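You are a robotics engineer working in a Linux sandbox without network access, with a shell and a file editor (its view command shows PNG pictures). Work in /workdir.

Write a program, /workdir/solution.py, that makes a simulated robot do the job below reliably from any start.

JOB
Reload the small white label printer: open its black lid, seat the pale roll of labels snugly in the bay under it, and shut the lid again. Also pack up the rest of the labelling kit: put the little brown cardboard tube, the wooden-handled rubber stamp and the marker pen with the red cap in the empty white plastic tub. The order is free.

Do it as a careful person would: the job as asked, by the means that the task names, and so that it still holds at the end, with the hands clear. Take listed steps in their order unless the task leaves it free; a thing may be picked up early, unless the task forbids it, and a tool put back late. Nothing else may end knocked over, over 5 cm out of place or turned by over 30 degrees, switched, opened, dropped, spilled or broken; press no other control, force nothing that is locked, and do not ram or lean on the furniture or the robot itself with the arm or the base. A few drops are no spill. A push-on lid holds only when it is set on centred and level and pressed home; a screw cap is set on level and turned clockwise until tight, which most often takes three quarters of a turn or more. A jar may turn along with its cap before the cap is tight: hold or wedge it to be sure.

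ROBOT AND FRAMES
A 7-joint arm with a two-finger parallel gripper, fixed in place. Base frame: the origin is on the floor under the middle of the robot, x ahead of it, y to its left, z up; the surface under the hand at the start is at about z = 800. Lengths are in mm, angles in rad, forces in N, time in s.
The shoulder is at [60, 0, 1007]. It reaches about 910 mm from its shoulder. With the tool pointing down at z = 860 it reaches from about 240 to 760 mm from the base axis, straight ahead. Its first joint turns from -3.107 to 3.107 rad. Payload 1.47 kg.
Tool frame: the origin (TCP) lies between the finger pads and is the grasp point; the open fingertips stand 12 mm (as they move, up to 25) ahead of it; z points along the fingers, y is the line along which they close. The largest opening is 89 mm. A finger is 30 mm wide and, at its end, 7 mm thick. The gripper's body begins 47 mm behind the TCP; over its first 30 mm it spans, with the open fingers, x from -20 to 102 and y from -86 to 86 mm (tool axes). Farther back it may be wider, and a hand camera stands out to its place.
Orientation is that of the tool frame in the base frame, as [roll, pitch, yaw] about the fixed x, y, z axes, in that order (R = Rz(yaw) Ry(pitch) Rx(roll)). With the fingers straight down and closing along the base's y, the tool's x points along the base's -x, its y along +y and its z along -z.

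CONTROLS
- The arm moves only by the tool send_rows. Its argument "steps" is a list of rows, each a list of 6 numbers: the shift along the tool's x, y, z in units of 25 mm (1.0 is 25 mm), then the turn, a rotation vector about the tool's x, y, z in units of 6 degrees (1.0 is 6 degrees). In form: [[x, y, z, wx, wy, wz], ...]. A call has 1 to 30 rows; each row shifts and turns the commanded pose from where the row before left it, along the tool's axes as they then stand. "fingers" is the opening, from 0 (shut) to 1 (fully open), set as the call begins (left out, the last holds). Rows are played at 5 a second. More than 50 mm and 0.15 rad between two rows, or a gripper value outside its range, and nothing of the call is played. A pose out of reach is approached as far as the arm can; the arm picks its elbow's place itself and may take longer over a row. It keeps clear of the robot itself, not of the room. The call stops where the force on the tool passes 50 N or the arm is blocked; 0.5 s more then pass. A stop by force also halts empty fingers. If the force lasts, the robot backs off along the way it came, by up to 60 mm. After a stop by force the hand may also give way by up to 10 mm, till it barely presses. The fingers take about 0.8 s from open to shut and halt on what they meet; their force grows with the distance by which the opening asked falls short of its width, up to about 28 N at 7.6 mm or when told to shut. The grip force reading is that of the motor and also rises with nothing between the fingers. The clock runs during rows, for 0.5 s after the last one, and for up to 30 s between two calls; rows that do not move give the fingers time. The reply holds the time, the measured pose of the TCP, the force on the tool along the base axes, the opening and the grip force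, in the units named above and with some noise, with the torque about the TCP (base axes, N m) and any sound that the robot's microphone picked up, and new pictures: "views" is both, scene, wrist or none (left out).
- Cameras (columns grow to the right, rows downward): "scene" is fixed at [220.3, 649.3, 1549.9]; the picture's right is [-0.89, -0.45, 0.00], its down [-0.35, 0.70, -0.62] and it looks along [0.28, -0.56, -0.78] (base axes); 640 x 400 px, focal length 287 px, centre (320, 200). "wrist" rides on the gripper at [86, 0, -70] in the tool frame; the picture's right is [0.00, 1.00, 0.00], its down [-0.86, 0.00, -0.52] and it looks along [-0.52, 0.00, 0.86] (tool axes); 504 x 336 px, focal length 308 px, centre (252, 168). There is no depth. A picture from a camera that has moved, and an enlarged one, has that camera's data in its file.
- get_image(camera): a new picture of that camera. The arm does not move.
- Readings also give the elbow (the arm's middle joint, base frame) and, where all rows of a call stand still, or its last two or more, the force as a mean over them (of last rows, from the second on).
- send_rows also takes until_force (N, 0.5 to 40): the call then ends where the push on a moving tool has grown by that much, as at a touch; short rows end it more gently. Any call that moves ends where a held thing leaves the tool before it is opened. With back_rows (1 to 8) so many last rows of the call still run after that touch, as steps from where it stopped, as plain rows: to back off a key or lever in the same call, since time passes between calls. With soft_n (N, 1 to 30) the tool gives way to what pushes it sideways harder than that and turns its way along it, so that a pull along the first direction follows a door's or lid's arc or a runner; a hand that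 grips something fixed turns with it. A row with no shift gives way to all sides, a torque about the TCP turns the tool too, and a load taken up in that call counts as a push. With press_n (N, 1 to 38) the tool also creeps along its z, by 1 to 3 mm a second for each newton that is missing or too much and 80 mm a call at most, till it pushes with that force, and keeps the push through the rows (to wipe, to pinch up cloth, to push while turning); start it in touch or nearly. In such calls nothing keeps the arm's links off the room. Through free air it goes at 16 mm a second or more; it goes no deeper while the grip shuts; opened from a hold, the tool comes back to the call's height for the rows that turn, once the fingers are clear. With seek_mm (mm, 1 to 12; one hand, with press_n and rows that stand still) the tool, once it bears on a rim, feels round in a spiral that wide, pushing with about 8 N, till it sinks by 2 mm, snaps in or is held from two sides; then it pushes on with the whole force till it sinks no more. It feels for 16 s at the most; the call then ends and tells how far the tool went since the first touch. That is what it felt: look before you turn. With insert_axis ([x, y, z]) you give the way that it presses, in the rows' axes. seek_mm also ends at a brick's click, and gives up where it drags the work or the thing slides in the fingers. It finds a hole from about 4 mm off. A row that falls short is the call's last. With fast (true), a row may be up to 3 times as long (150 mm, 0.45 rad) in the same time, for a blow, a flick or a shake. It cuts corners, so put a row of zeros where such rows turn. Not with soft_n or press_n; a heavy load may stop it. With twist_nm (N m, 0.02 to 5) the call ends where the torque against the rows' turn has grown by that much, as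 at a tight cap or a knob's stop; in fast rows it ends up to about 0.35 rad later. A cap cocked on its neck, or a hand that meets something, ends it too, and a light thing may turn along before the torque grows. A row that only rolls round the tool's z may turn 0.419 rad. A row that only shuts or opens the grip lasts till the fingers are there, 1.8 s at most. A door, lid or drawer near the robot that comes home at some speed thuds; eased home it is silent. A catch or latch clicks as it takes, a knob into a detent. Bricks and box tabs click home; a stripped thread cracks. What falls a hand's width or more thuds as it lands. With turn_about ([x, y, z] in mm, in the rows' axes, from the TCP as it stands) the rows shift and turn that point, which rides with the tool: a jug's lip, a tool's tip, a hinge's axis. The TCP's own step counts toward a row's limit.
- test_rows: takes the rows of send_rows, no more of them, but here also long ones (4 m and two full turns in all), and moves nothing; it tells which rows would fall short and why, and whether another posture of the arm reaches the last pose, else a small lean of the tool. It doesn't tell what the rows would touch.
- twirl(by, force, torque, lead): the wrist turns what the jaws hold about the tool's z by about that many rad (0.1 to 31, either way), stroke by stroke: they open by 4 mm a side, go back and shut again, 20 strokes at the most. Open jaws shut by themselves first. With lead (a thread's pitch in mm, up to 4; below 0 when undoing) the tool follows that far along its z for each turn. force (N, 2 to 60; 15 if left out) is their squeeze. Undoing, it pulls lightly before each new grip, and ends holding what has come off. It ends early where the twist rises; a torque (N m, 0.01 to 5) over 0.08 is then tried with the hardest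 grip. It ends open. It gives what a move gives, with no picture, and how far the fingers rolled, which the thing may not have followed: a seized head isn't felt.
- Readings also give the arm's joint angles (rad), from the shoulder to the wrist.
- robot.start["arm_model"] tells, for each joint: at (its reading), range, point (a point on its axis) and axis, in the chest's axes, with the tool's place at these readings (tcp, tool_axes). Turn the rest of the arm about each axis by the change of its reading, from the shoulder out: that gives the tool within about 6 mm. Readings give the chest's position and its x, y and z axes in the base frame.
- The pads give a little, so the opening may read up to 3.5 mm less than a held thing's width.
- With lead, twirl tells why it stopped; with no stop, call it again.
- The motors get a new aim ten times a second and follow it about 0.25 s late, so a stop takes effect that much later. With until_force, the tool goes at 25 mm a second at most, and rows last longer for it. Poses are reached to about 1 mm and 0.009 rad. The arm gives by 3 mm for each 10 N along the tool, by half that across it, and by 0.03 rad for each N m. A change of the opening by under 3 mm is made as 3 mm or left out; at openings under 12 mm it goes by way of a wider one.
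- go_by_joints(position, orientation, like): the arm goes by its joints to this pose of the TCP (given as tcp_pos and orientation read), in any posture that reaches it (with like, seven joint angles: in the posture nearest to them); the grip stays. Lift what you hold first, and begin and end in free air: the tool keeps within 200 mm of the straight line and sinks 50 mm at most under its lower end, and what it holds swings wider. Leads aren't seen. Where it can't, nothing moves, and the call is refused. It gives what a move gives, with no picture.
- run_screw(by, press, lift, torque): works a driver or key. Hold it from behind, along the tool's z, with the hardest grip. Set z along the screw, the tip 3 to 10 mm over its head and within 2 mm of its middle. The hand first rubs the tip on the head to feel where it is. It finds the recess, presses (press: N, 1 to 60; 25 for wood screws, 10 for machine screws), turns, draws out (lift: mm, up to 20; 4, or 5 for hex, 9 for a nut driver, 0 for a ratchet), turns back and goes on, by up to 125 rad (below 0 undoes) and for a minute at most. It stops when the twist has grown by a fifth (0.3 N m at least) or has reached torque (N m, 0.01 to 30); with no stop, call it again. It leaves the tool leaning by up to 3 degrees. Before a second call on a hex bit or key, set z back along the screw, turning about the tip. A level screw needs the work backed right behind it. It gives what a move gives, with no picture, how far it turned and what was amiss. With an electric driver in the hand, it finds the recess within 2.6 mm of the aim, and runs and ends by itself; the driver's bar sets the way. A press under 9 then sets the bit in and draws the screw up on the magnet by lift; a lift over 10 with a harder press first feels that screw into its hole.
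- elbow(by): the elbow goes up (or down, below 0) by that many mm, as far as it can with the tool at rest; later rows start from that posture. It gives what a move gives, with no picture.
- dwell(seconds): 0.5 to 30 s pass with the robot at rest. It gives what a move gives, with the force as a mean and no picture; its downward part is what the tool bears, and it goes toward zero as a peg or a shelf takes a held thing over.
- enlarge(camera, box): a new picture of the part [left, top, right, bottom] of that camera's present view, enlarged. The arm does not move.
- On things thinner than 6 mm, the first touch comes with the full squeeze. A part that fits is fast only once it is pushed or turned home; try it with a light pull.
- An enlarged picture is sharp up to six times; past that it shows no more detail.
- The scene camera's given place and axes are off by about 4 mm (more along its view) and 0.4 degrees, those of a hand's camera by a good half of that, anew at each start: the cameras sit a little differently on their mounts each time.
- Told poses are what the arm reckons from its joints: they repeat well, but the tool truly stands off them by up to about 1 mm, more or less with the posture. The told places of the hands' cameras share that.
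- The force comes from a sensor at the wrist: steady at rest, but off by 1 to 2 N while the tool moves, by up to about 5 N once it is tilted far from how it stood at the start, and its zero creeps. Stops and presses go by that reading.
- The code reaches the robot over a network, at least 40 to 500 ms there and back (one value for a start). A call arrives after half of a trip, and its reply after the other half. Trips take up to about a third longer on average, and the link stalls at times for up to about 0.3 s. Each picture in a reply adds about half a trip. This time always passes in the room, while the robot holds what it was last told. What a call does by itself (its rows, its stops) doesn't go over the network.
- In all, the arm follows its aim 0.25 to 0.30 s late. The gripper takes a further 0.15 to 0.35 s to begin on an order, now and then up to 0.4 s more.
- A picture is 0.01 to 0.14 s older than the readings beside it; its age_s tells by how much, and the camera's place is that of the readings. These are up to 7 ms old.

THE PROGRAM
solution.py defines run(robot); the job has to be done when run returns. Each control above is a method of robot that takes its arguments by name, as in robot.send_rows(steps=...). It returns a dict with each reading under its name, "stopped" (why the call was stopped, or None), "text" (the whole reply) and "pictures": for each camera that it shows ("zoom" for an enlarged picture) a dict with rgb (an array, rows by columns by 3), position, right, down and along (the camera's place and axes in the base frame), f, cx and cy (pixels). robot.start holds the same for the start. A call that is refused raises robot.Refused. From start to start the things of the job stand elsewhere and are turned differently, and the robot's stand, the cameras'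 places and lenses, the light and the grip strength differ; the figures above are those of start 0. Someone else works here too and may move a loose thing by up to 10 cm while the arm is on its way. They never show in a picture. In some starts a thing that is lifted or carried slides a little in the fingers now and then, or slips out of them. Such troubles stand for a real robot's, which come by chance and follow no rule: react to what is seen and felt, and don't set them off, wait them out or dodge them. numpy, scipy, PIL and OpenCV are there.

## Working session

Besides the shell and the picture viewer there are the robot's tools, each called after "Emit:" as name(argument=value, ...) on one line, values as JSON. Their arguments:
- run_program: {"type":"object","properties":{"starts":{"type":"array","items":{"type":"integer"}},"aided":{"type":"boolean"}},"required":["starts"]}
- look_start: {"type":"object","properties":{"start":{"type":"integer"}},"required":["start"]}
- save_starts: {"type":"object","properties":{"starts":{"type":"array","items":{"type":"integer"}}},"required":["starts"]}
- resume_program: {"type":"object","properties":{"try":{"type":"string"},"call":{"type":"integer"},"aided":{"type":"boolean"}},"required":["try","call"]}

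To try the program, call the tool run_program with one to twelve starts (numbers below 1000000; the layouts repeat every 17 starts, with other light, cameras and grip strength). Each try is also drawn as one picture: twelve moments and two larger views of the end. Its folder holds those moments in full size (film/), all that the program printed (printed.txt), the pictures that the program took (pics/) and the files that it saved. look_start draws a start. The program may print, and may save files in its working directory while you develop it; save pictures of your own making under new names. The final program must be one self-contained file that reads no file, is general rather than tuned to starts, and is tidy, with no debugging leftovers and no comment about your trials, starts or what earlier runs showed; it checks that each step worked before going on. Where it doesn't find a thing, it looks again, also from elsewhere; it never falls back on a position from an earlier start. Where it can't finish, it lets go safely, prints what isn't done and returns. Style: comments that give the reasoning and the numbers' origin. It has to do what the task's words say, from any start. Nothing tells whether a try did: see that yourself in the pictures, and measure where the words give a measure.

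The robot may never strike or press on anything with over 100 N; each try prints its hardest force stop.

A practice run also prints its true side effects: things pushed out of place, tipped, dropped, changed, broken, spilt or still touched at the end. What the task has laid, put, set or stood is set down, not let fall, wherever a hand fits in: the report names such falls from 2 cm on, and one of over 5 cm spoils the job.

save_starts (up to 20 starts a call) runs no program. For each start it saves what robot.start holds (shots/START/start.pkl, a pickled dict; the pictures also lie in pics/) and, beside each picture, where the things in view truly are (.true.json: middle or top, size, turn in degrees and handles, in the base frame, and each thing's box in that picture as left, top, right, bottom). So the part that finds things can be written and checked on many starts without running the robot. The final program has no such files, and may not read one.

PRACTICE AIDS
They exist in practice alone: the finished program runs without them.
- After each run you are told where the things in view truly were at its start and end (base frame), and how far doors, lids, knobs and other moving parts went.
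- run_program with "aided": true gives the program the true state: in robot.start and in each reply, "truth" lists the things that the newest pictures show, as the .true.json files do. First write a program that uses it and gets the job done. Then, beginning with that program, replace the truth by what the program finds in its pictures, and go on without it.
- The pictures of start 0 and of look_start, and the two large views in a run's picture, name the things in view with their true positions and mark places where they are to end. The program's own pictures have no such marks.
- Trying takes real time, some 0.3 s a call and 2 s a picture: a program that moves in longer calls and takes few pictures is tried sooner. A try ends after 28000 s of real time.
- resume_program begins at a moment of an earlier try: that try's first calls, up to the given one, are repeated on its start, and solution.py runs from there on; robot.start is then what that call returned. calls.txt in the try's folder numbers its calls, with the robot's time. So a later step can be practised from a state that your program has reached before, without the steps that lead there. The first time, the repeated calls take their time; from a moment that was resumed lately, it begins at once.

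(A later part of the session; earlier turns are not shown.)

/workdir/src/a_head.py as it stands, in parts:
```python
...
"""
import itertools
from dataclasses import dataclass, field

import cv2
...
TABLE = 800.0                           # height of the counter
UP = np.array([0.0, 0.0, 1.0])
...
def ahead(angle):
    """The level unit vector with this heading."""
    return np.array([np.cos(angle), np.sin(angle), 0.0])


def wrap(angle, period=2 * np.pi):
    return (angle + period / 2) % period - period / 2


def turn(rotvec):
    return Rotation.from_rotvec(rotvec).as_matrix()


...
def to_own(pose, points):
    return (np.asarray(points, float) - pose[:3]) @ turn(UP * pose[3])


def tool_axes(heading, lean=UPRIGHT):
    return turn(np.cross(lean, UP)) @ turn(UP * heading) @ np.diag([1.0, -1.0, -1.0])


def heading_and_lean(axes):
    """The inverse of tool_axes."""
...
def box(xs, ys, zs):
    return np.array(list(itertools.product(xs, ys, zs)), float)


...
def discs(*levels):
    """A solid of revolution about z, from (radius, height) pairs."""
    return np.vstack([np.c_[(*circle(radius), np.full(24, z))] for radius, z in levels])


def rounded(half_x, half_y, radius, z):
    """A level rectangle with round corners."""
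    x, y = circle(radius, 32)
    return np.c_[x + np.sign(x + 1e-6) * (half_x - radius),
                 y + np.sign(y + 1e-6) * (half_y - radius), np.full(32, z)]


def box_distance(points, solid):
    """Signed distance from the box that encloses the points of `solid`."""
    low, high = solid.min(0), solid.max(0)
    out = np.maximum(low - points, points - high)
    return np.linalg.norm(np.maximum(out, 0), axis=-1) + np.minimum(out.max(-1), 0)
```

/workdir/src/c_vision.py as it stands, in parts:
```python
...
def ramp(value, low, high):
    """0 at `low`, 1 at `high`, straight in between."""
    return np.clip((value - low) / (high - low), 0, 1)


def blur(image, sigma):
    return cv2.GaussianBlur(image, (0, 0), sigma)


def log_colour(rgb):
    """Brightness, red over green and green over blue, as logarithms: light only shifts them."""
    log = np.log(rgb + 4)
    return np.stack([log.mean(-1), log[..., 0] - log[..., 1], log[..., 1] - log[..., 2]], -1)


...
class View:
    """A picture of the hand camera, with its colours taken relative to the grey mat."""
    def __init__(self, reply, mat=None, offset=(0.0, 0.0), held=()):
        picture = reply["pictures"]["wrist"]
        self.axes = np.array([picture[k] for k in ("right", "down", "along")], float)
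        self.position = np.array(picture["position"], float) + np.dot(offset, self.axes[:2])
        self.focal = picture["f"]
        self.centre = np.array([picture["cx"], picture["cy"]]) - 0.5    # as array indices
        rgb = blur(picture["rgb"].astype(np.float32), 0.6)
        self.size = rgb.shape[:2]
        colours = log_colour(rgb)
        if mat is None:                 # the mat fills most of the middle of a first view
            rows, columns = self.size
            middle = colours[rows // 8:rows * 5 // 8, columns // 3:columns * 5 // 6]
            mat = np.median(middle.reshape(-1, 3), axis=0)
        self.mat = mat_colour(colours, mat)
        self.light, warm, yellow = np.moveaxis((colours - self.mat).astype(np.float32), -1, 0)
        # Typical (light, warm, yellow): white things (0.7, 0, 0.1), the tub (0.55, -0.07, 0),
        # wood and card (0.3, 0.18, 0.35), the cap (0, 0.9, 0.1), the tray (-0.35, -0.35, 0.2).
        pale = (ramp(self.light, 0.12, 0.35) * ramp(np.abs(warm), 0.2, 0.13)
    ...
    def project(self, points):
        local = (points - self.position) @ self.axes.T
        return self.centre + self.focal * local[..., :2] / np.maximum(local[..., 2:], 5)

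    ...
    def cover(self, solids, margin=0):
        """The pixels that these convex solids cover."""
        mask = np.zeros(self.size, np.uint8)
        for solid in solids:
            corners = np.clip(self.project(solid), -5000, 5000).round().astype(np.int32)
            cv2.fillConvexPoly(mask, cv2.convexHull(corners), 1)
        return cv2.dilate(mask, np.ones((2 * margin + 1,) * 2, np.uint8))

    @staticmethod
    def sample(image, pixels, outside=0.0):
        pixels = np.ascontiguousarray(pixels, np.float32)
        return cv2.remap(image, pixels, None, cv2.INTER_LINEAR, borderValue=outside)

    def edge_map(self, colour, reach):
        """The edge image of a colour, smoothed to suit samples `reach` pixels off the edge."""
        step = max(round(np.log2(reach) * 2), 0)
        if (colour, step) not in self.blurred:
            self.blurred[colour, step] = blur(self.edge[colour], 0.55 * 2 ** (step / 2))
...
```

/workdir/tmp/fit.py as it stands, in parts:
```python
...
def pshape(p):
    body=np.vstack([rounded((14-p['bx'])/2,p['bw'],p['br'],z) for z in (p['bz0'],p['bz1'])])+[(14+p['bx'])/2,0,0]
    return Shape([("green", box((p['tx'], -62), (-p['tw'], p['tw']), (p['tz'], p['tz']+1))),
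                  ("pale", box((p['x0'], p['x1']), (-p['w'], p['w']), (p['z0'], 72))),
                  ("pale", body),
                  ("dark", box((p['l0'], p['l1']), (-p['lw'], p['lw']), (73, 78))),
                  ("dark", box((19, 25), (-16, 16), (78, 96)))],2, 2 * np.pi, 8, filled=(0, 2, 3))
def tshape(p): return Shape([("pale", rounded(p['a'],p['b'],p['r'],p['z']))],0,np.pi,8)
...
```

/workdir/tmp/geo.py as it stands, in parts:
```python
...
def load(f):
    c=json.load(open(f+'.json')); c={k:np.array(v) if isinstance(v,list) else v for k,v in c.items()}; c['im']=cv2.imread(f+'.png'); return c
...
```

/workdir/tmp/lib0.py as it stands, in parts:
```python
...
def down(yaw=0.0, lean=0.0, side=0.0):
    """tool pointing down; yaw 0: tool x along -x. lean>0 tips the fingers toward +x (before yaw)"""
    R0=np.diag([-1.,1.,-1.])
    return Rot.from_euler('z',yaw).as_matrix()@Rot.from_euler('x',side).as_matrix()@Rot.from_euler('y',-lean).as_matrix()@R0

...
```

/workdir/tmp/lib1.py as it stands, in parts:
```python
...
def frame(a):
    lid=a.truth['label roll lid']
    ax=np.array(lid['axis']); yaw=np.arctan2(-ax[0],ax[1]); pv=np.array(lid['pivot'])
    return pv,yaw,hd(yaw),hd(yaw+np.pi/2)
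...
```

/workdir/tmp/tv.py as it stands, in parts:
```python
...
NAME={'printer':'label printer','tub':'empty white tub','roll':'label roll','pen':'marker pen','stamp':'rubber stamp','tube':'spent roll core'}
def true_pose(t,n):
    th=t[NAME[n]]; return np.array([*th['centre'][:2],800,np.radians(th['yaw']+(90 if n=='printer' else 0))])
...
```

View /workdir/tmp/a.png

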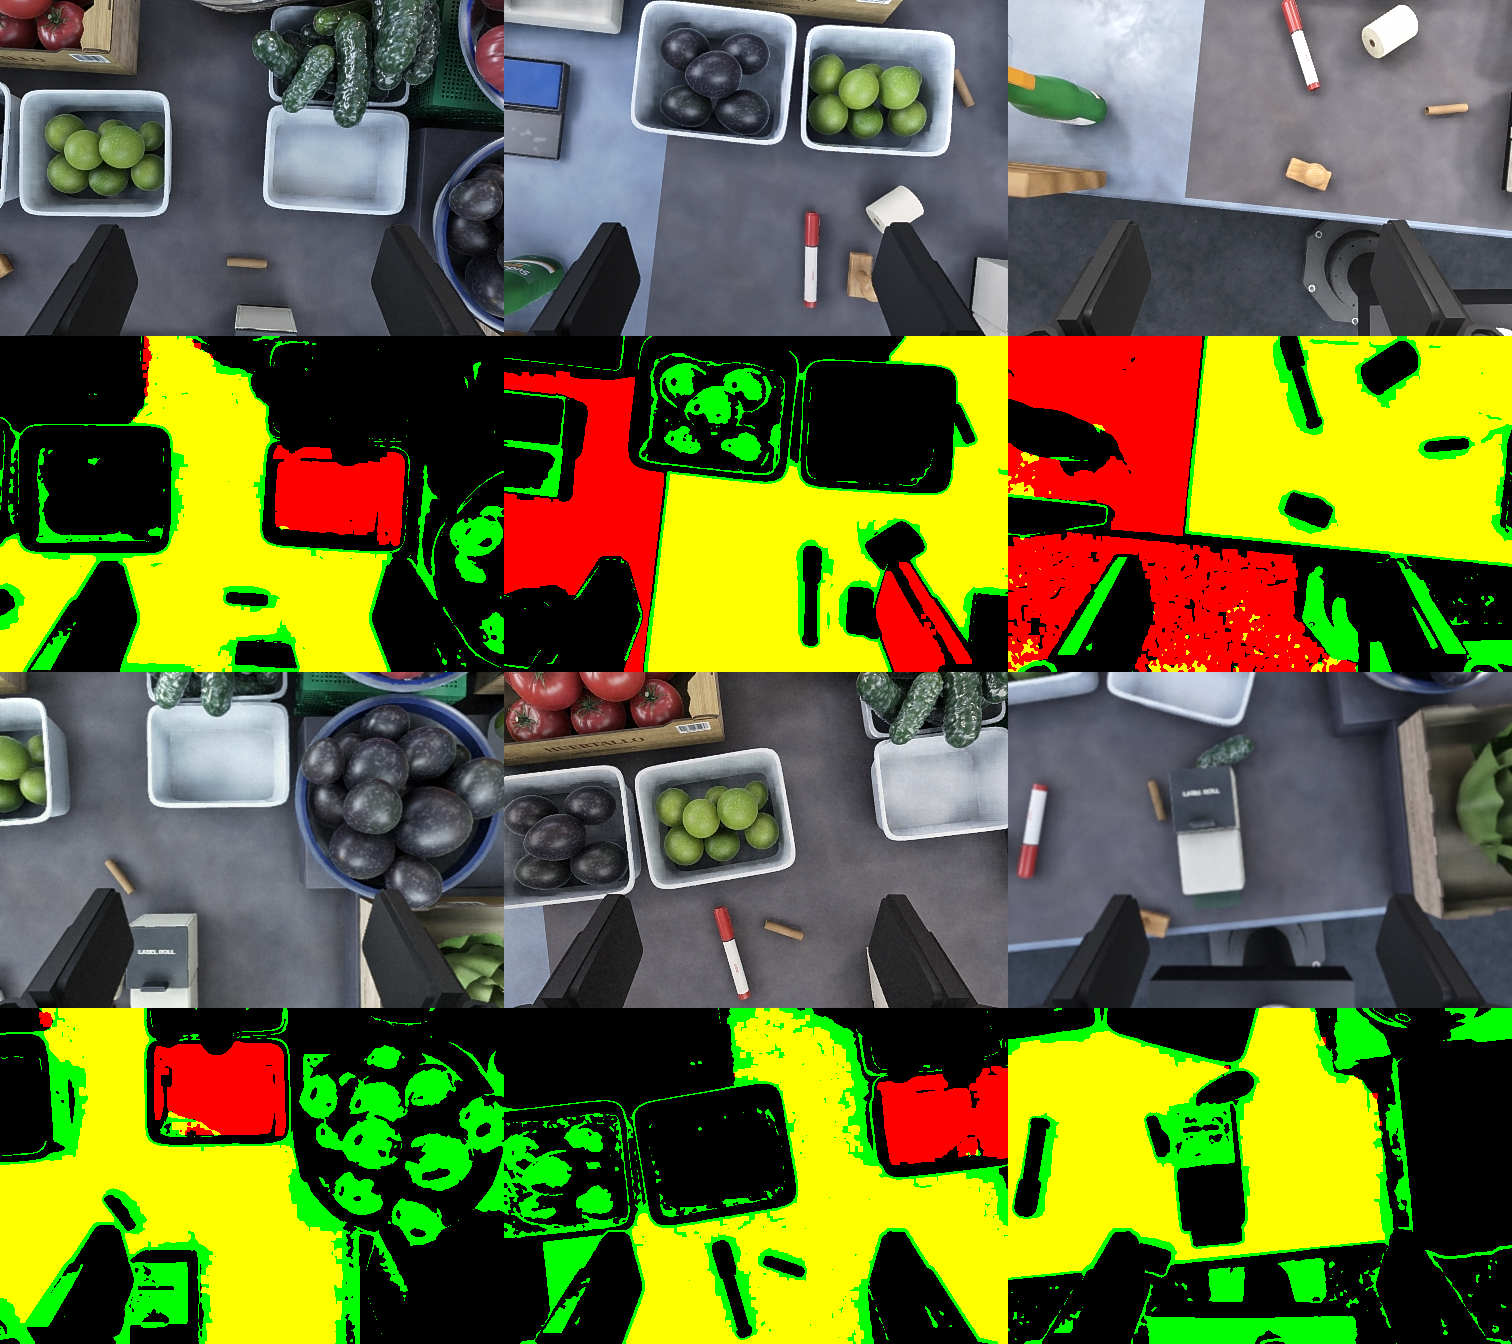

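```bash
cd /workdir && python - <<'E'
import re
p='src/a_head.py'; s=open(p).read()
s=s.replace("import itertools\nfrom dataclasses import dataclass, field\n","import copy\nimport itertools\nfrom dataclasses import dataclass, replace\nfrom functools import cached_property\n")
s=s.replace('''def box_distance(points, solid):''','''def skin(solids, spacing):
    """Points about this far apart on the faces of the boxes that enclose these solids."""
    points = []
    for solid in solids:
        low, high = solid.min(0), solid.max(0)
        grid = box(*(np.linspace(a, b, max(round((b - a) / spacing), 1) + 1)
                     for a, b in zip(low, high)))
        points.append(grid[((grid == low) | (grid == high)).any(1)])
    return np.vstack(points)


def box_distance(points, solid):''')
open(p,'w').write(s)

p='src/b_models.py'; s=open(p).read()
s=s.replace('''TUB_HALF = np.array([88.5, 64.5])       # the rim's outside
TUB_CORNER, TUB_HEIGHT, TUB_FLOOR = 22.0, 60.0, 7.0
TUB_TAPER = 0.17                        # its walls draw in by 9 mm from rim to floor
''','''TUB_HALF = np.array([93.0, 68.0])       # the outside of its 7 mm wide rim
TUB_CORNER, TUB_HEIGHT, TUB_FLOOR = 22.0, 60.0, 7.0
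TUB_TAPER = 0.19                        # its walls draw in by 10 mm from rim to floor
''')
s=s.replace("TUB_CORNER, TUB_HEIGHT))], 0, np.pi, 8)","TUB_CORNER, TUB_HEIGHT - 4))], 0, np.pi, 8)")
s=s.replace('''rounded(38, 39, 4, z) for z in (12, 60)]) + [-24, 0, 0]''','''rounded(41, 39, 6, z) for z in (10, 61)]) + [-27, 0, 0]''')
s=s.replace('''box((-90, -62), (-32, 32), (14, 15))''','''box((-92, -68), (-33, 33), (33, 34))''')
s=s.replace('''box((15, 92), (-39, 39), (8, BAY_RIM))''','''box((14, 92), (-39, 39), (6, BAY_RIM))''')
s=s.replace('''box((15, 92), (-39, 39), (73, LID_TOP))''','''box((14, 92), (-39, 39), (73, LID_TOP))''')
s=s.replace('''2, 2 * np.pi, 8, filled=(0, 2, 3))''','''2, 2 * np.pi, 8, filled=(0, 1, 2, 3))''')
s=s.replace('''PRINTER_SHUT, PRINTER_OPEN = printer_shape(0.0), printer_shape(LID_OPEN)

SHAPES = {"printer": [PRINTER_SHUT], "tub"''','''PRINTER_SHUT, PRINTER_AJAR, PRINTER_OPEN = map(printer_shape, (0.0, LID_AJAR, LID_OPEN))

SHAPES = {"printer": [PRINTER_SHUT, PRINTER_AJAR, PRINTER_OPEN], "tub"''')
s=s.replace('''LID_OPEN = np.radians(105)              # the hinge's stop''','''LID_AJAR, LID_OPEN = np.radians([54, 105])      # half way, and at the hinge's stop''')
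s=s.replace("across = np.abs(beyond_rim(own) + 3 + TUB_TAPER * np.maximum(depth, 0)) - 3","across = np.abs(beyond_rim(own) + 3.5 + TUB_TAPER * np.maximum(depth, 0)) - 3.5")
s=s.replace("@dataclass\nclass Shape","@dataclass(eq=False)\nclass Shape").replace("@dataclass\nclass Thing","@dataclass(eq=False)\nclass Thing")
s=s.rstrip()+'''


def hand_points(opening):
    """Points all over the fingers, the gripper's body and the camera, in the tool frame."""
    body = [box((-20, 20), (-60, 60), (-77, -47)), box((-45, 45), (-60, 60), (-150, -77)),
            box((20, 102), (-20, 20), (-100, -55))]
    return np.vstack([skin(finger_boxes(opening), 11), skin(body, 20)])


'''
open(p,'w').write(s)

p='src/c_vision.py'; s=open(p).read()
s=s.replace('''        colours = log_colour(rgb)
        if mat is None:''','''        self.colours = colours = log_colour(rgb)
        if mat is None:''')
s=s.replace('''    @staticmethod
    def sample(''','''    def without(self, things):
        """This view, with the parts that these things take up left out."""
        view = copy.copy(self)
        solids = [solid for thing in things for solid in thing.solids()]
        view.visible = self.visible * (1 - self.cover(solids, 2))
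        return view

    def ground_map(self, things):
        """1 on bare ground, -1 on clutter, 0 where the hand or one of the things is in the way.

        Bare ground is a large smooth area. Fruit, crates and bowls are full of edges.
        """
        colours = blur(self.colours, 1.0) * np.float32([1, 2, 2])
        slope = np.sqrt((np.array(np.gradient(colours, axis=(0, 1))) ** 2).sum((0, 3)))
        smooth = cv2.morphologyEx(np.uint8(slope < 0.03), cv2.MORPH_OPEN, np.ones((5, 5)))
        _, areas, sizes, _ = cv2.connectedComponentsWithStats(smooth)
        bare = (sizes[areas, cv2.CC_STAT_AREA] > 4000) & (smooth > 0)
        known = np.zeros(self.size, bool)
        for thing in things:            # dark fruit may hang over the tub's rim
            known |= (self.cover(thing.solids(), 8) > 0) & ((thing.shape is not TUB)
                                                           | (self.light > -0.25))
        return np.float32(np.where(bare, 1, np.where(known, 0, -1)) * self.visible)

    @staticmethod
    def sample(''')
open(p,'w').write(s)
E
cat > src/d_arm.py <<'E'
# --------------------------------------------------------------------------------------- arm

SHOULDER = np.array([60.0, 0.0, 1007.0])
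EASY_REACH, FULL_REACH = 595.0, 625.0   # of the wrist's centre; the arm is straight at 635
MOST_TWIST = np.radians(150)            # the last joint stops at 175 degrees


class Trouble(Exception):
    """A step did not work out."""


def azimuth(point):
    return np.arctan2(point[1] - SHOULDER[1], point[0] - SHOULDER[0])


@dataclass(eq=False)
class Hand:
    """A pose of the hand. Its heading is not wrapped, so that turns keep off the joint's stop."""
    tcp: np.ndarray
    heading: float
    lean: np.ndarray

    @classmethod
    def of(cls, tcp, axes, twist=0.0):
        """The pose with these tool axes, its twist from straight outward nearest to `twist`."""
        heading, lean = heading_and_lean(axes)
        middle = azimuth(tcp) + twist
        return cls(np.array(tcp, float), middle + wrap(heading - middle), lean)

    @classmethod
    def with_tips(cls, point, axes, opening):
        """The pose that has the middle of the fingertips at this point."""
        return cls.of(point - axes[:, 2] * tip_length(opening), axes)

    @classmethod
    def looking_down(cls, camera, heading):
        """The pose that has the camera at this point, looking straight down."""
        axes = tool_axes(heading, ahead(heading) * CAMERA_TILT)
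        return cls.of(camera - axes @ CAMERA, axes)

    @cached_property
    def axes(self):
        return tool_axes(self.heading, self.lean)

    def shifted(self, by):
        return Hand(self.tcp + by, self.heading, self.lean)

    def to_base(self, points):
        return points @ self.axes.T + self.tcp

    def to_tool(self, points):
        return (points - self.tcp) @ self.axes

    def twist(self):
        return abs(self.heading - azimuth(self.tcp))

    def reach(self):
        """From shoulder to wrist centre, which lies 247 mm behind the TCP and 76 mm inward."""
        along = self.axes[:, 2]
        outward = self.tcp - SHOULDER
        outward = outward - along * (outward @ along)
        wrist = self.tcp - 247 * along - 76 * outward / np.linalg.norm(outward)
        return np.linalg.norm(wrist - SHOULDER)

    def within_reach(self):
        """This pose, drawn toward the robot as far as the arm needs."""
        hand = self
        while hand.reach() > FULL_REACH and hand.tcp[0] > 400:
            hand = hand.shifted(-5 * ahead(azimuth(hand.tcp)))
        return hand

    def way_to(self, goal, step):
        """Poses up to the goal, at most `step` mm and 0.135 rad apart (a row may turn 0.15)."""
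        shift, spin, tilt = goal.tcp - self.tcp, goal.heading - self.heading, goal.lean - self.lean
        turned = np.hypot(spin, np.linalg.norm(tilt))
        count = int(max(np.linalg.norm(shift) / step, turned / 0.135)) + 1
        return [Hand(self.tcp + t * shift, self.heading + t * spin, self.lean + t * tilt)
                for t in np.arange(1, count + 1) / count]


class Arm:
    def __init__(self, robot):
        self.robot = robot
        self.note(robot.start)

    def note(self, reply):
        axes = Rotation.from_euler("xyz", reply["orientation"]).as_matrix()
        self.hand = Hand.of(reply["tcp_pos"], axes, twist=-reply["joint angles"][6])
        self.opening = reply["width"]
        self.reply = reply
        return reply

    def follow(self, goals, step=45, opening=None, **options):
        """Go through these poses in straight lines. Returns why it stopped early, if it did."""
        way = [self.hand]
        for goal in goals:
            way += way[-1].way_to(goal, step)
        if opening is not None:
            options["fingers"] = float(np.clip(opening / FULL_OPENING, 0, 1))
        for first in range(1, len(way), 30):
            part = [self.hand] + way[first:first + 30]
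            rows = [[*a.to_tool(b.tcp) / 25,
                     *Rotation.from_matrix(a.axes.T @ b.axes).as_rotvec(degrees=True) / 6]
                    for a, b in zip(part, part[1:])]
            reply = self.note(self.robot.send_rows(steps=np.array(rows).tolist(), **options))
            if reply["stopped"]:
                return reply["stopped"]
            # At the limit of its reach or of a joint, the arm falls short without a stop.
            if (np.linalg.norm(self.hand.tcp - part[-1].tcp) > 6
                    or np.abs(self.hand.axes - part[-1].axes).max() > 0.06):
                return "the arm fell short"
        return None

    def move(self, *goals, **options):
        stop = self.follow(goals, **options)
        if stop:
            raise Trouble(f"a move ended early: {stop}")

    def grip(self, opening):
        """Drive the fingers and give them a second to get there. Returns the opening read."""
        self.note(self.robot.send_rows(steps=[[0.0] * 6] * 5,
                                       fingers=float(np.clip(opening / FULL_OPENING, 0, 1))))
        return self.opening

    def picture(self):
        return self.note(self.robot.get_image(camera="wrist"))

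    def unwind(self):
        """Bring the joints back to a plain posture, elbow up, high over the counter."""
        point = SHOULDER + 380 * ahead(azimuth(self.hand.tcp)) + 130 * UP
        angle = float(azimuth(point))
        self.note(self.robot.go_by_joints(position=point.tolist(), orientation=[np.pi, 0, angle],
                                          like=[angle, -0.3, 0, 1.6, 0, 1.6, 0]))


E
cat > src/e_plan.py <<'E'
# ---------------------------------------------------------------------------------- planning

HOVER = 110.0                           # a thing is approached from this far above
LEANS = np.radians([0, 12, -12, 24, -24])


@dataclass(eq=False)
class Grip:
    """A way to hold a thing, in the thing's own frame."""
    point: np.ndarray                   # what comes between the pads
    depth: float                        # how far the fingertips go past that point
    width: float
    heading: float
    lean: float                         # toward the heading
    play: float                         # room beside each finger on the way down
    penalty: float = 0.0

    def opening(self):
        return self.width + 2 * self.play

    def hand(self, pose, roll=0.0):
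        """The hand on a thing at this pose; `roll` turns both about the thing's length."""
        axes = (turn(UP * pose[3]) @ turn([roll, 0, 0])
                @ tool_axes(self.heading, ahead(self.heading) * self.lean))
        return Hand.with_tips(to_base(pose, self.point) + axes[:, 2] * self.depth, axes, self.width)


def grips(point, depth, width, headings, leans=LEANS, penalty=0.0):
    for heading, lean, play in itertools.product(headings, leans, (11.0, 6.0)):
        # The lower corner of a leaning finger, 15 mm from its middle, stays 2 mm off the ground.
        deepest = (point[2] - 2 - 15 * abs(np.sin(lean))) / np.cos(lean)
        yield Grip(np.array(point, float), min(depth, deepest), width, heading, lean, play,
                   penalty + (play < 10) + max(2 - deepest, 0) * 0.5)


ACROSS, BY_ENDS = (0.0, np.pi), (np.pi / 2, -np.pi / 2)     # headings on a thing's x
# Roll and fingers together are wider than the bay, so the roll goes in held by the top 11 mm
# of its ends. It then slides the last 2 cm, where no finger fits.
ROLL_DEPTH = 11.0
SEATING_GRIPS = list(grips((0, 0, 2 * ROLL_RADIUS - ROLL_DEPTH), 0, ROLL_LENGTH, BY_ENDS, [0.0]))
GRIPS = {
    PEN: list(grips((0, 0, PEN_RADIUS), 6, 2 * PEN_RADIUS, ACROSS)),
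    TUBE: [*grips((0, 0, TUBE_RADIUS), 4, 2 * TUBE_RADIUS, ACROSS, penalty=1.0),
           *grips((0, 0, TUBE_RADIUS), 4, TUBE_LENGTH, BY_ENDS)],
    STAMP: list(grips((0, 0, KNOB_HEIGHT), 14, 2 * KNOB_RADIUS, np.arange(12) * np.pi / 6)),
    ROLL: [*grips((0, 0, ROLL_RADIUS), 10, 2 * ROLL_RADIUS, ACROSS),
           *grips((0, 0, ROLL_RADIUS), 0, ROLL_LENGTH, BY_ENDS)]}
for fallen, headings in ((STAMP_ON_SIDE, BY_ENDS), (STAMP_ON_END, ACROSS)):
    knob = fallen.parts[2][1][48:72].mean(0)        # the middle of the knob's widest disc
    GRIPS[fallen] = list(grips(knob, 12, 2 * KNOB_RADIUS, headings))


def strain(hand):
    """The cost of a pose to the arm, with the hover above it: 0 is easy, 50 is out of reach."""
    reach = max(hand.reach(), hand.shifted(UP * HOVER).reach())
    return (3 * ramp(reach, EASY_REACH, FULL_REACH) + 3 * ramp(hand.twist(), 1.0, MOST_TWIST)
            + 3 * np.linalg.norm(hand.lean) + max(reach - FULL_REACH, 0)
            + 50 * (hand.twist() > MOST_TWIST))


def crowding(gap):
    """The cost of passing a thing by this gap: none from 10 mm on, 10 at 2 mm, then steep."""
    return 10 * ramp(gap, 10, 2) ** 2 + 5 * np.maximum(2 - gap, 0)


class Counter:
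    """What is known of the counter: the things of the job, and where other things stand."""

    def __init__(self):
        self.things = {}
        self.maps = []                  # (view, its ground map)

    def others(self, *names):
        return [thing for name, thing in self.things.items() if name not in names]

    def add_map(self, view):
        self.maps.append((view, view.ground_map(self.things.values())))

    @staticmethod
    def gap(points, things):
        """The least distance of each set of points from these things."""
        return np.min([thing.distance(points).min(-1) for thing in things]
                      + [np.full(points.shape[:-2], 100.0)], axis=0)

    def clutter(self, points):
        """How many of each set of points may lie in other things.

        A point is clear if some picture shows bare ground behind it. How high the clutter is
        stays unknown, so high points count less: tubs of fruit end 120 mm above the counter
        and few things pass 220 mm.
        """
        marks = np.array([view.sample(ground, view.project(points)) for view, ground in self.maps])
        blocked = (marks.min(0) < -0.5) & (marks.max(0) < 0.5)
        chance = np.interp(points[..., 2] - TABLE, [60, 125, 220], [1, 0.05, 0])
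        return (blocked * chance).sum(-1)

    def risk(self, hands, points, things):
        """The cost of having these tool frame points at each of these poses."""
        points = np.array([hand.to_base(points) for hand in hands])
        return crowding(self.gap(points, things)) + np.minimum(0.5 * self.clutter(points), 15)

    def rank_grips(self, name, choices, obstacles):
        """(cost, grip) for taking a thing in these ways, cheapest first."""
        pose = self.things[name].pose
        ranked = []
        for grip in choices:
            hand = grip.hand(pose)
            risk = self.risk([hand], hand_points(grip.opening()), obstacles)[0]
            ranked.append((grip.penalty + strain(hand) + risk, grip))
        return sorted(ranked, key=lambda entry: entry[0])

    def spot_in_tub(self, name, shape, grip):
        """(cost, pose in the tub's frame, roll) of the best place for a thing held this way."""
        tub, others = self.things["tub"], self.others(name, "tub")
        body = skin([points for _, points in shape.parts], 12)
        corners = np.vstack([points for _, points in shape.parts])[::3]
        rolls = LEANS if shape in (PEN, TUBE) else [0.0]
        options = []
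        for yaw in np.arange(24) * np.pi / 12:
            spots = box(np.arange(-48, 49, 12), np.arange(-36, 37, 9), [TUB_FLOOR])
            inside = spots[:, None] + corners @ turn(UP * yaw).T
            # The floor's edge lies 17 mm inside the rim's outside.
            room = -17 - beyond_rim(inside).max(1)
            spots, room = spots[room > 0], room[room > 0]
            gap = self.gap(to_base(tub.pose, spots[:, None] + body @ turn(UP * yaw).T), others)
            # Things go toward the sides, which leaves room for the next.
            cost = (0.3 * crowding(room + 2) + 0.5 * crowding(gap)
                    - 0.02 * np.linalg.norm(spots[:, :2] * [1, 2], axis=1))
            middle = np.append(tub.pose[:3] + UP * TUB_FLOOR, tub.pose[3] + yaw)
            for roll in rolls:
                hand = grip.hand(middle, roll)
                hand = hand.shifted(UP * lift_needed(hand, grip.width, middle[2]))
                for spot, spot_cost in zip(spots, cost):
                    options.append((spot_cost, np.append(spot, yaw), roll,
                                    hand, to_base(tub.pose, spot) - middle[:3]))
        return options


def lift_needed(hand, opening, ground):
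    """How much higher the hand has to be to keep its fingertips 1 mm off the ground."""
    return max(ground + 1 - hand.to_base(np.vstack(finger_boxes(opening)))[:, 2].min(), 0)
E
```

```text
(no output)
```

```bash
cd /workdir && python - <<'E'
p='src/e_plan.py'; s=open(p).read()
i=s.index("    def rank_grips(")
s=s[:i]+'''    def grip_costs(self, name, choices, obstacles):
        """{grip: cost} for taking a thing in each of these ways, cheapest first."""
        costs = {}
        for grip in choices:
            hand = grip.hand(self.things[name].pose)
            risk = self.risk([hand], hand_points(grip.opening()), obstacles)[0]
            costs[grip] = grip.penalty + strain(hand) + risk
        return dict(sorted(costs.items(), key=lambda entry: entry[1]))

    def spots_in_tub(self, name, shape):
        """(cost, pose) of the places on the tub's floor that have room for this shape."""
        tub = self.things["tub"]
        inside = [thing for thing in self.others(name, "tub") if self.in_tub(thing.pose[:3])]
        body = skin([points for _, points in shape.parts], 12)
        grid = box(np.arange(-48, 49, 12), np.arange(-36, 37, 9), [TUB_FLOOR])
        spots = []
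        for yaw in np.arange(24) * np.pi / 12:
            points = grid[:, None] + body @ turn(UP * yaw).T
            room = -beyond_rim(points).max(1) - 17      # rim and taper take 17 mm
            # Things go toward the sides, which leaves room for the next.
            costs = (0.3 * crowding(room + 3) + 0.5 * crowding(self.gap(to_base(tub.pose, points),
                                                                        inside))
                     - 0.02 * np.linalg.norm(grid[:, :2] * [1, 2], axis=1))
            spots += [(cost, np.append(to_base(tub.pose, point), tub.pose[3] + yaw))
                      for cost, point in zip(costs[room > 0], grid[room > 0])]
        return spots

    def spots_on_mat(self, name, near):
        """(cost, pose) of bare places round a point, with room for the hand on all sides."""
        grid = box(np.arange(360, 640, 20), np.arange(-100, 500, 20), [TABLE])
        patch = grid[:, None] + np.vstack([discs((radius, 10)) for radius in (25, 50, 75)])
        costs = (crowding(self.gap(patch, self.others(name)) - 10) + self.clutter(patch)
                 + 0.01 * np.linalg.norm(grid[:, :2] - near[:2], axis=1))
        return [(costs[index], np.append(grid[index], yaw))
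                for index in np.argsort(costs)[:10] for yaw in np.arange(12) * np.pi / 6]

    def in_tub(self, point):
        return "tub" in self.things and beyond_rim(to_own(self.things["tub"].pose, point)) < -7

    def best_place(self, name, shape, grip, spots):
        """(cost, pose, hand) of the best of these spots for a thing that is held this way."""
        options = []
        for roll in LEANS if shape in (PEN, TUBE) and grip.heading in ACROSS else [0.0]:
            for yaw in {pose[3] for _, pose in spots}:
                hand = grip.hand(np.array([0, 0, 0, yaw]), roll)
                # A finger that is rolled down meets the ground before the thing does.
                tips = hand.to_base(np.vstack(finger_boxes(grip.width + 2 * RELEASE)))
                hand = hand.shifted(UP * max(1 - tips[:, 2].min(), 0))
                for cost, pose in spots:
                    if pose[3] == yaw:
                        there = hand.shifted(pose[:3]).unwound()
                        options.append((cost + strain(there), pose, there))
        options.sort(key=lambda option: option[0])
        points, best = hand_points(grip.width + 2 * RELEASE), (np.inf, None, None)
        while options and options[0][0] < best[0] - 0.3:
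            batch, options = options[:50], options[50:]
            risks = self.risk([hand for _, _, hand in batch], points, self.others(name))
            for (cost, pose, hand), risk in zip(batch, risks):
                if cost + risk < best[0]:
                    best = (cost + risk, pose, hand)
        return best

    def packing_grip(self, name):
        """The grip that suits both where a thing lies and where it is to go in the tub."""
        shape = self.things[name].shape
        spots = self.spots_in_tub(name, shape)
        tried, best = set(), (np.inf, None)
        for grip, cost in self.grip_costs(name, GRIPS[shape], self.others(name)).items():
            if cost - 2 > best[0]:      # no place costs under -2
                break
            if (grip.width, grip.lean) not in tried:        # the others fit the tub alike
                tried.add((grip.width, grip.lean))
                total = cost + self.best_place(name, shape, grip, spots)[0]
                if total < best[0]:
                    best = (total, grip)
        return best[1]


'''
s=s.replace("LEANS = np.radians([0, 12, -12, 24, -24])\n","RELEASE = 5.0                           # each finger opens by this much to let go\nLEANS = np.radians([0, 12, -12, 24, -24])\n")
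open(p,'w').write(s)
p='src/d_arm.py'; s=open(p).read()
s=s.replace('''        heading, lean = heading_and_lean(axes)
        middle = azimuth(tcp) + twist
        return cls(np.array(tcp, float), middle + wrap(heading - middle), lean)
''','''        return cls(np.array(tcp, float), *heading_and_lean(axes)).unwound(twist)
''').replace('''        """The pose with these tool axes, its twist from straight outward nearest to `twist`."""
''','')
s=s.replace('''    def shifted(self, by):''','''    def unwound(self, twist=0.0):
        """The same pose, its heading written within half a turn of outward plus `twist`."""
        middle = azimuth(self.tcp) + twist
        return Hand(self.tcp, middle + wrap(self.heading - middle), self.lean)

    def shifted(self, by):''')
open(p,'w').write(s)
E
cat > tmp/tp.py <<'E'
from tv import *
exec(''.join(open('/workdir/src/'+f).read() for f in ('d_arm.py','e_plan.py')))
for f in sorted(glob.glob('/workdir/runs/010_*/survey.pkl')):
    out,t=pickle.load(open(f,'rb'))
    mat=View(out[1]).mat; c=Counter()
    for n in NAME: c.things[n]=Thing(SHAPES[n][0],true_pose(t,n))
    for r in out: c.add_map(View(r,mat))
    print(f[-14:-11],'tub',c.things['tub'].pose.round(1))
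    for n in ('pen','tube','stamp'):
        t0=time.time(); g=c.packing_grip(n); th=c.things[n]; h=g.hand(th.pose)
        pc=c.grip_costs(n,[g],c.others(n))[g]
        cost,pose,hp=c.best_place(n,th.shape,g,c.spots_in_tub(n,th.shape))
        pts=hp.to_base(hand_points(g.width+10))[None]
        print(f'  {n} w{g.width:.0f} lean{np.degrees(g.lean):.0f} play{g.play} head{np.degrees(h.heading):.0f} cost{pc:.1f} | {cost:.1f} at',to_own(c.things['tub'].pose,pose[:3]).round()[:2],np.degrees(pose[3]-c.things['tub'].pose[3]).round(),'head',np.degrees(hp.heading).round(),np.degrees(hp.lean).round()[:2],'reach',hp.reach().round(),'gap',c.gap(pts,c.others(n)).round(1),'cl',c.clutter(pts).round(1),f'{time.time()-t0:.1f}s')
        c.things[n]=Thing(th.shape,pose)
    c.things['printer'].shape=PRINTER_OPEN
    print('  roll',[round(x,1) for x in c.grip_costs('roll',SEATING_GRIPS,c.others('roll')).values()])
E
cd tmp && python tp.py
```

```text
t17 tub [ 691.  -128.   800.     1.5]
  pen w17 lean-12 play11.0 head88 cost1.5 | 2.5 at [0. 0.] 330.0 head 55.0 [  3. -17.] reach 547.0 gap [9.9] cl [2.7] 0.8s
  tube w12 lean24 play11.0 head-95 cost9.8 | 4.8 at [48. 18.] 105.0 head 6.0 [20. 27.] reach 489.0 gap [7.6] cl [3.6] 6.7s
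  stamp w32 lean24 play11.0 head1 cost1.3 | 4.1 at [-36. -18.] 330.0 head -64.0 [ 11. -22.] reach 537.0 gap [9.7] cl [7.2] 1.2s
  roll [np.float64(8.9), np.float64(9.5), np.float64(12.5), np.float64(13.1)]
t18 tub [593.   44.  800.    1.8]
  pen w17 lean12 play11.0 head11 cost15.7 | 0.9 at [0. 0.] 210.0 head -49.0 [ 8. -9.] reach 433.0 gap [9.] cl [0.1] 0.4s
  tube w12 lean-12 play11.0 head70 cost2.3 | 1.8 at [ 48. -18.] 75.0 head -3.0 [-11.  13.] reach 526.0 gap [7.8] cl [0.1] 7.4s
  stamp w32 lean0 play11.0 head105 cost0.1 | -0.2 at [-36.  18.] 30.0 head 71.0 [0. 0.] reach 462.0 gap [9.2] cl [0.] 1.1s
  roll [np.float64(0.5), np.float64(3.2), np.float64(53.5), np.float64(56.2)]
t19 tub [ 725.  -133.   800.     1.4]
  pen w17 lean-24 play11.0 head-1 cost3.7 | 10.3 at [0. 0.] 15.0 head 98.0 [  3. -24.] reach 577.0 gap [3.4] cl [0.9] 0.5s
  tube w12 lean12 play6.0 head24 cost7.8 | 14.5 at [ 48. -27.] 330.0 head 54.0 [17.  3.] reach 557.0 gap [2.2] cl [3.] 4.3s
  stamp w32 lean24 play11.0 head25 cost1.3 | 6.5 at [-24.  27.] 195.0 head -52.0 [ 15. -19.] reach 508.0 gap [5.3] cl [2.8] 1.2s
  roll [np.float64(0.7), np.float64(1.7), np.float64(53.3), np.float64(54.2)]
t20 tub [ 6.34e+02 -6.80e+01  8.00e+02 -3.00e-01]
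  pen w17 lean0 play11.0 head17 cost1.4 | 0.0 at [0. 0.] 30.0 head 14.0 [0. 0.] reach 508.0 gap [13.6] cl [0.1] 0.4s
  tube w12 lean0 play11.0 head95 cost2.4 | 3.4 at [-48.  18.] 255.0 head 59.0 [-10.   6.] reach 517.0 gap [6.] cl [0.1] 8.1s
  stamp w32 lean0 play11.0 head8 cost0.3 | 0.5 at [ 36. -18.] 210.0 head -46.0 [0. 0.] reach 548.0 gap [9.2] cl [2.3] 1.2s
  roll [np.float64(0.5), np.float64(1.5), np.float64(53.0), np.float64(54.0)]
t21 tub [787.   21.  800.    1.6]
  pen w17 lean0 play6.0 head22 cost5.0 | 7.6 at [ -0. -27.] 0.0 head 91.0 [24.  0.] reach 577.0 gap [4.4] cl [3.1] 0.9s
  tube w12 lean12 play11.0 head38 cost3.2 | 1.7 at [-12.  18.] 270.0 head 1.0 [12.  0.] reach 581.0 gap [16.7] cl [1.1] 4.5s
  stamp w32 lean-24 play11.0 head32 cost2.6 | 3.7 at [36. 18.] 195.0 head 136.0 [ 17. -17.] reach 578.0 gap [13.9] cl [0.] 1.0s
  roll [np.float64(2.4), np.float64(2.8), np.float64(4.5), np.float64(4.9)]
t22 tub [681.  86. 800.   0.]
  pen w17 lean0 play11.0 head114 cost15.0 | -0.1 at [ 0. 18.] 180.0 head 1.0 [-0. 12.] reach 552.0 gap [9.7] cl [0.] 0.4s
  tube w12 lean0 play11.0 head53 cost5.3 | 4.0 at [-36. -27.] 0.0 head 1.0 [  0. -24.] reach 535.0 gap [4.9] cl [0.] 4.5s
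  stamp w32 lean12 play11.0 head27 cost0.7 | 0.1 at [ 36. -18.] 0.0 head 61.0 [ 6. 10.] reach 566.0 gap [15.8] cl [0.8] 1.1s
  roll [np.float64(0.0), np.float64(1.0), np.float64(53.0), np.float64(54.0)]
t23 tub [727.   78.  800.    1.7]
  pen w17 lean12 play11.0 head16 cost2.9 | 2.1 at [0. 0.] 210.0 head -53.0 [  7. -10.] reach 573.0 gap [9.] cl [2.3] 0.5s
  tube w12 lean12 play11.0 head72 cost2.8 | 3.8 at [-48.  18.] 75.0 head -7.0 [ 10. -13.] reach 541.0 gap [7.3] cl [2.8] 7.0s
  stamp w32 lean24 play11.0 head13 cost16.3 | 0.9 at [ 36. -18.] 30.0 head -23.0 [22. -9.] reach 538.0 gap [12.9] cl [0.7] 1.2s
  roll [np.float64(4.7), np.float64(5.1), np.float64(58.3), np.float64(58.7)]
t24 tub [700.   83.  800.   -1.6]
  pen w17 lean0 play11.0 head-16 cost14.6 | 0.7 at [12. -0.] 330.0 head 60.0 [0. 0.] reach 573.0 gap [13.6] cl [0.] 0.6s
  tube w12 lean12 play11.0 head53 cost4.5 | 0.6 at [-48. -18.] 300.0 head 27.0 [-1. 27.] reach 554.0 gap [8.9] cl [0.2] 4.2s
  stamp w32 lean24 play11.0 head94 cost1.5 | 4.2 at [36. 18.] 150.0 head -60.0 [ 12. -21.] reach 553.0 gap [9.7] cl [0.5] 0.9s
  roll [np.float64(0.7), np.float64(1.5), np.float64(1.7), np.float64(2.5)]
t25 tub [635.  128.  800.   -1.8]
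  pen w17 lean-12 play6.0 head-9 cost6.0 | 1.3 at [12. -0.] 330.0 head 45.0 [-8. -8.] reach 563.0 gap [9.] cl [0.2] 0.6s
  tube w57 lean-12 play11.0 head106 cost1.9 | 9.4 at [-24. -18.] 330.0 head -45.0 [-8.  8.] reach 544.0 gap [2.2] cl [0.] 2.0s
  stamp w32 lean0 play11.0 head76 cost1.3 | 2.7 at [36. 18.] 330.0 head 45.0 [0. 0.] reach 527.0 gap [9.2] cl [0.2] 1.2s
  roll [np.float64(0.0), np.float64(2.5), np.float64(2.6), np.float64(5.1)]
```

```bash
cd /workdir && python - <<'E'
p='src/c_vision.py'; s=open(p).read()
s=s.replace('''        return np.float32(np.where(bare, 1, np.where(known, 0, -1)) * self.visible)
''','''        # Mere lines, such as the mat's border and the edges of shadows, are no clutter.
        clutter = cv2.morphologyEx(np.uint8(~bare & ~known), cv2.MORPH_OPEN, np.ones((15, 15)))
        return (np.float32(bare) - clutter) * self.visible
''')
open(p,'w').write(s)
p='src/e_plan.py'; s=open(p).read()
s=s.replace("- 0.02 * np.linalg.norm(grid[:, :2] * [1, 2], axis=1))","- 0.03 * np.linalg.norm(grid[:, :2] * [1, 2], axis=1))")
s=s.replace("        return spots\n\n    def spots_on_mat","        return sorted(spots, key=lambda spot: spot[0])[:300]\n\n    def spots_on_mat")
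s=s.replace("if cost - 2 > best[0]:      # no place costs under -2","if cost + spots[0][0] > best[0]:")
open(p,'w').write(s)
E
cat > tmp/free.py <<'E'
from tv import *
ims=[]
for s,k in [(17,2),(18,0),(22,0),(23,0),(24,0),(25,1)]:
    out,t=pickle.load(open(f'/workdir/runs/010_start{s}/survey.pkl','rb'))
    v=View(out[k],View(out[1]).mat)
    g=v.ground_map([Thing(SHAPES[n][0],true_pose(t,n)) for n in NAME])
    im=out[k]['pictures']['wrist']['rgb'][...,::-1].astype(float)
    im[...,2]+=(g<0)*110; im[...,1]+=(g>0)*50
    ims.append(im.clip(0,255))
cv2.imwrite('/workdir/tmp/a.png',np.vstack([np.hstack(ims[:3]),np.hstack(ims[3:])]))
E
cd tmp && python free.py && python tp.py | cut -c1-150
```

```text
t17 tub [ 691.  -128.   800.     1.5]
  pen w17 lean0 play11.0 head88 cost0.9 | 0.9 at [ -0. -18.] 345.0 head 71.0 [11. -4.] reach 535.0 gap [8.5] cl [0.5] 0.6s
  tube w57 lean0 play11.0 head-5 cost0.1 | 0.6 at [ 0. 27.] 0.0 head -4.0 [0. 0.] reach 546.0 gap [9.7] cl [4.4] 0.5s
  stamp w32 lean0 play11.0 head1 cost0.2 | 2.2 at [48. 18.] 90.0 head 56.0 [0. 0.] reach 558.0 gap [9.2] cl [0.1] 0.5s
  roll [np.float64(8.8), np.float64(9.5), np.float64(12.5), np.float64(13.1)]
t18 tub [593.   44.  800.    1.8]
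  pen w17 lean12 play11.0 head11 cost0.8 | 0.7 at [-0. 18.] 180.0 head -78.0 [ -9. -14.] reach 501.0 gap [9.4] cl [0.] 0.4s
  tube w57 lean12 play11.0 head-20 cost1.6 | -1.0 at [ -0. -27.] 180.0 head 11.0 [12.  2.] reach 435.0 gap [11.5] cl [0.] 2.9s
  stamp w32 lean0 play11.0 head15 cost0.0 | 8.6 at [-36. -18.] 0.0 head -49.0 [0. 0.] reach 496.0 gap [9.2] cl [0.1] 0.5s
  roll [np.float64(0.0), np.float64(1.0), np.float64(53.0), np.float64(54.0)]
t19 tub [ 725.  -133.   800.     1.4]
  pen w17 lean-24 play11.0 head-1 cost2.0 | 10.0 at [0. 0.] 15.0 head 98.0 [  3. -24.] reach 577.0 gap [3.4] cl [0.3] 0.5s
  tube w12 lean12 play6.0 head24 cost7.4 | 12.8 at [ 48. -27.] 330.0 head 54.0 [17.  3.] reach 557.0 gap [2.2] cl [1.] 2.0s
  stamp w32 lean24 play11.0 head-5 cost1.3 | 4.8 at [-36.  18.] 195.0 head -82.0 [  3. -24.] reach 563.0 gap [7.9] cl [0.9] 0.8s
  roll [np.float64(0.4), np.float64(1.4), np.float64(53.0), np.float64(54.0)]
t20 tub [ 6.34e+02 -6.80e+01  8.00e+02 -3.00e-01]
  pen w17 lean12 play11.0 head17 cost0.6 | -0.1 at [ 0. 18.] 0.0 head -17.0 [15.  8.] reach 447.0 gap [9.4] cl [0.] 0.4s
  tube w57 lean0 play11.0 head5 cost0.3 | -0.3 at [ -0. -27.] 0.0 head 74.0 [0. 0.] reach 503.0 gap [9.7] cl [1.] 1.1s
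  stamp w32 lean0 play11.0 head8 cost0.2 | 8.9 at [-36. -18.] 180.0 head -76.0 [0. 0.] reach 479.0 gap [15.2] cl [0.2] 0.6s
  roll [np.float64(0.3), np.float64(1.3), np.float64(53.0), np.float64(54.0)]
t21 tub [787.   21.  800.    1.6]
  pen w17 lean-12 play11.0 head22 cost0.6 | 5.1 at [ -0. -27.] 0.0 head 88.0 [ 24. -12.] reach 581.0 gap [5.] cl [0.6] 0.8s
  tube w12 lean12 play11.0 head38 cost2.2 | 1.1 at [-36.  18.] 270.0 head 2.0 [ 12. -12.] reach 581.0 gap [11.2] cl [1.] 1.9s
  stamp w32 lean24 play6.0 head152 cost5.3 | -0.2 at [36. 18.] 345.0 head 46.0 [17. 17.] reach 568.0 gap [13.9] cl [0.1] 0.8s
  roll [np.float64(0.0), np.float64(1.0), np.float64(2.1), np.float64(3.1)]
t22 tub [681.  86. 800.   0.]
  pen w17 lean0 play11.0 head114 cost1.3 | -0.4 at [ -0. -18.] 180.0 head 1.0 [  0. -12.] reach 561.0 gap [9.7] cl [0.] 0.2s
  tube w12 lean0 play11.0 head53 cost1.6 | 3.3 at [-36.  27.] 0.0 head 1.0 [-0. 24.] reach 514.0 gap [4.9] cl [0.] 2.1s
  stamp w32 lean12 play11.0 head-3 cost0.6 | -0.8 at [36. 18.] 0.0 head 31.0 [10.  6.] reach 550.0 gap [9.4] cl [0.] 0.7s
  roll [np.float64(0.0), np.float64(1.0), np.float64(53.0), np.float64(54.0)]
t23 tub [727.   78.  800.    1.7]
  pen w17 lean12 play11.0 head16 cost1.1 | 1.2 at [0. 0.] 210.0 head -53.0 [  7. -10.] reach 573.0 gap [9.] cl [0.6] 0.4s
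  tube w12 lean12 play11.0 head72 cost2.4 | 2.5 at [-48.  18.] 75.0 head -7.0 [ 10. -13.] reach 541.0 gap [7.3] cl [1.3] 3.2s
  stamp w32 lean24 play11.0 head13 cost16.3 | 0.3 at [ 36. -18.] 30.0 head -23.0 [22. -9.] reach 538.0 gap [12.9] cl [0.6] 0.8s
  roll [np.float64(3.8), np.float64(4.6), np.float64(57.5), np.float64(58.4)]
t24 tub [700.   83.  800.   -1.6]
  pen w17 lean0 play11.0 head-16 cost0.7 | 0.4 at [0. 0.] 330.0 head 60.0 [0. 0.] reach 574.0 gap [13.6] cl [0.] 0.6s
  tube w12 lean12 play11.0 head53 cost4.5 | 1.3 at [-48. -18.] 285.0 head 14.0 [ 9. 15.] reach 513.0 gap [7.8] cl [0.2] 1.7s
  stamp w32 lean24 play11.0 head34 cost1.3 | 0.1 at [36. 18.] 330.0 head 60.0 [12. 21.] reach 539.0 gap [9.7] cl [0.1] 0.6s
  roll [np.float64(0.7), np.float64(1.5), np.float64(1.7), np.float64(2.5)]
t25 tub [635.  128.  800.   -1.8]
  pen w17 lean-12 play6.0 head-9 cost4.1 | 1.2 at [0. 0.] 330.0 head 45.0 [-8. -8.] reach 569.0 gap [9.] cl [0.8] 0.6s
  tube w57 lean-12 play11.0 head106 cost1.9 | 14.4 at [-24. -18.] 330.0 head -45.0 [-8.  8.] reach 544.0 gap [1.] cl [0.] 1.3s
  stamp w32 lean0 play11.0 head76 cost1.0 | -1.1 at [36. 18.] 330.0 head 45.0 [0. 0.] reach 527.0 gap [9.2] cl [0.] 0.5s
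  roll [np.float64(0.0), np.float64(1.0), np.float64(2.4), np.float64(3.4)][ WARN:0@0.652] global loadsave.cpp:1063 imwrite_ Unsupported depth image for selected encoder is fallbacked to CV_8U.
```

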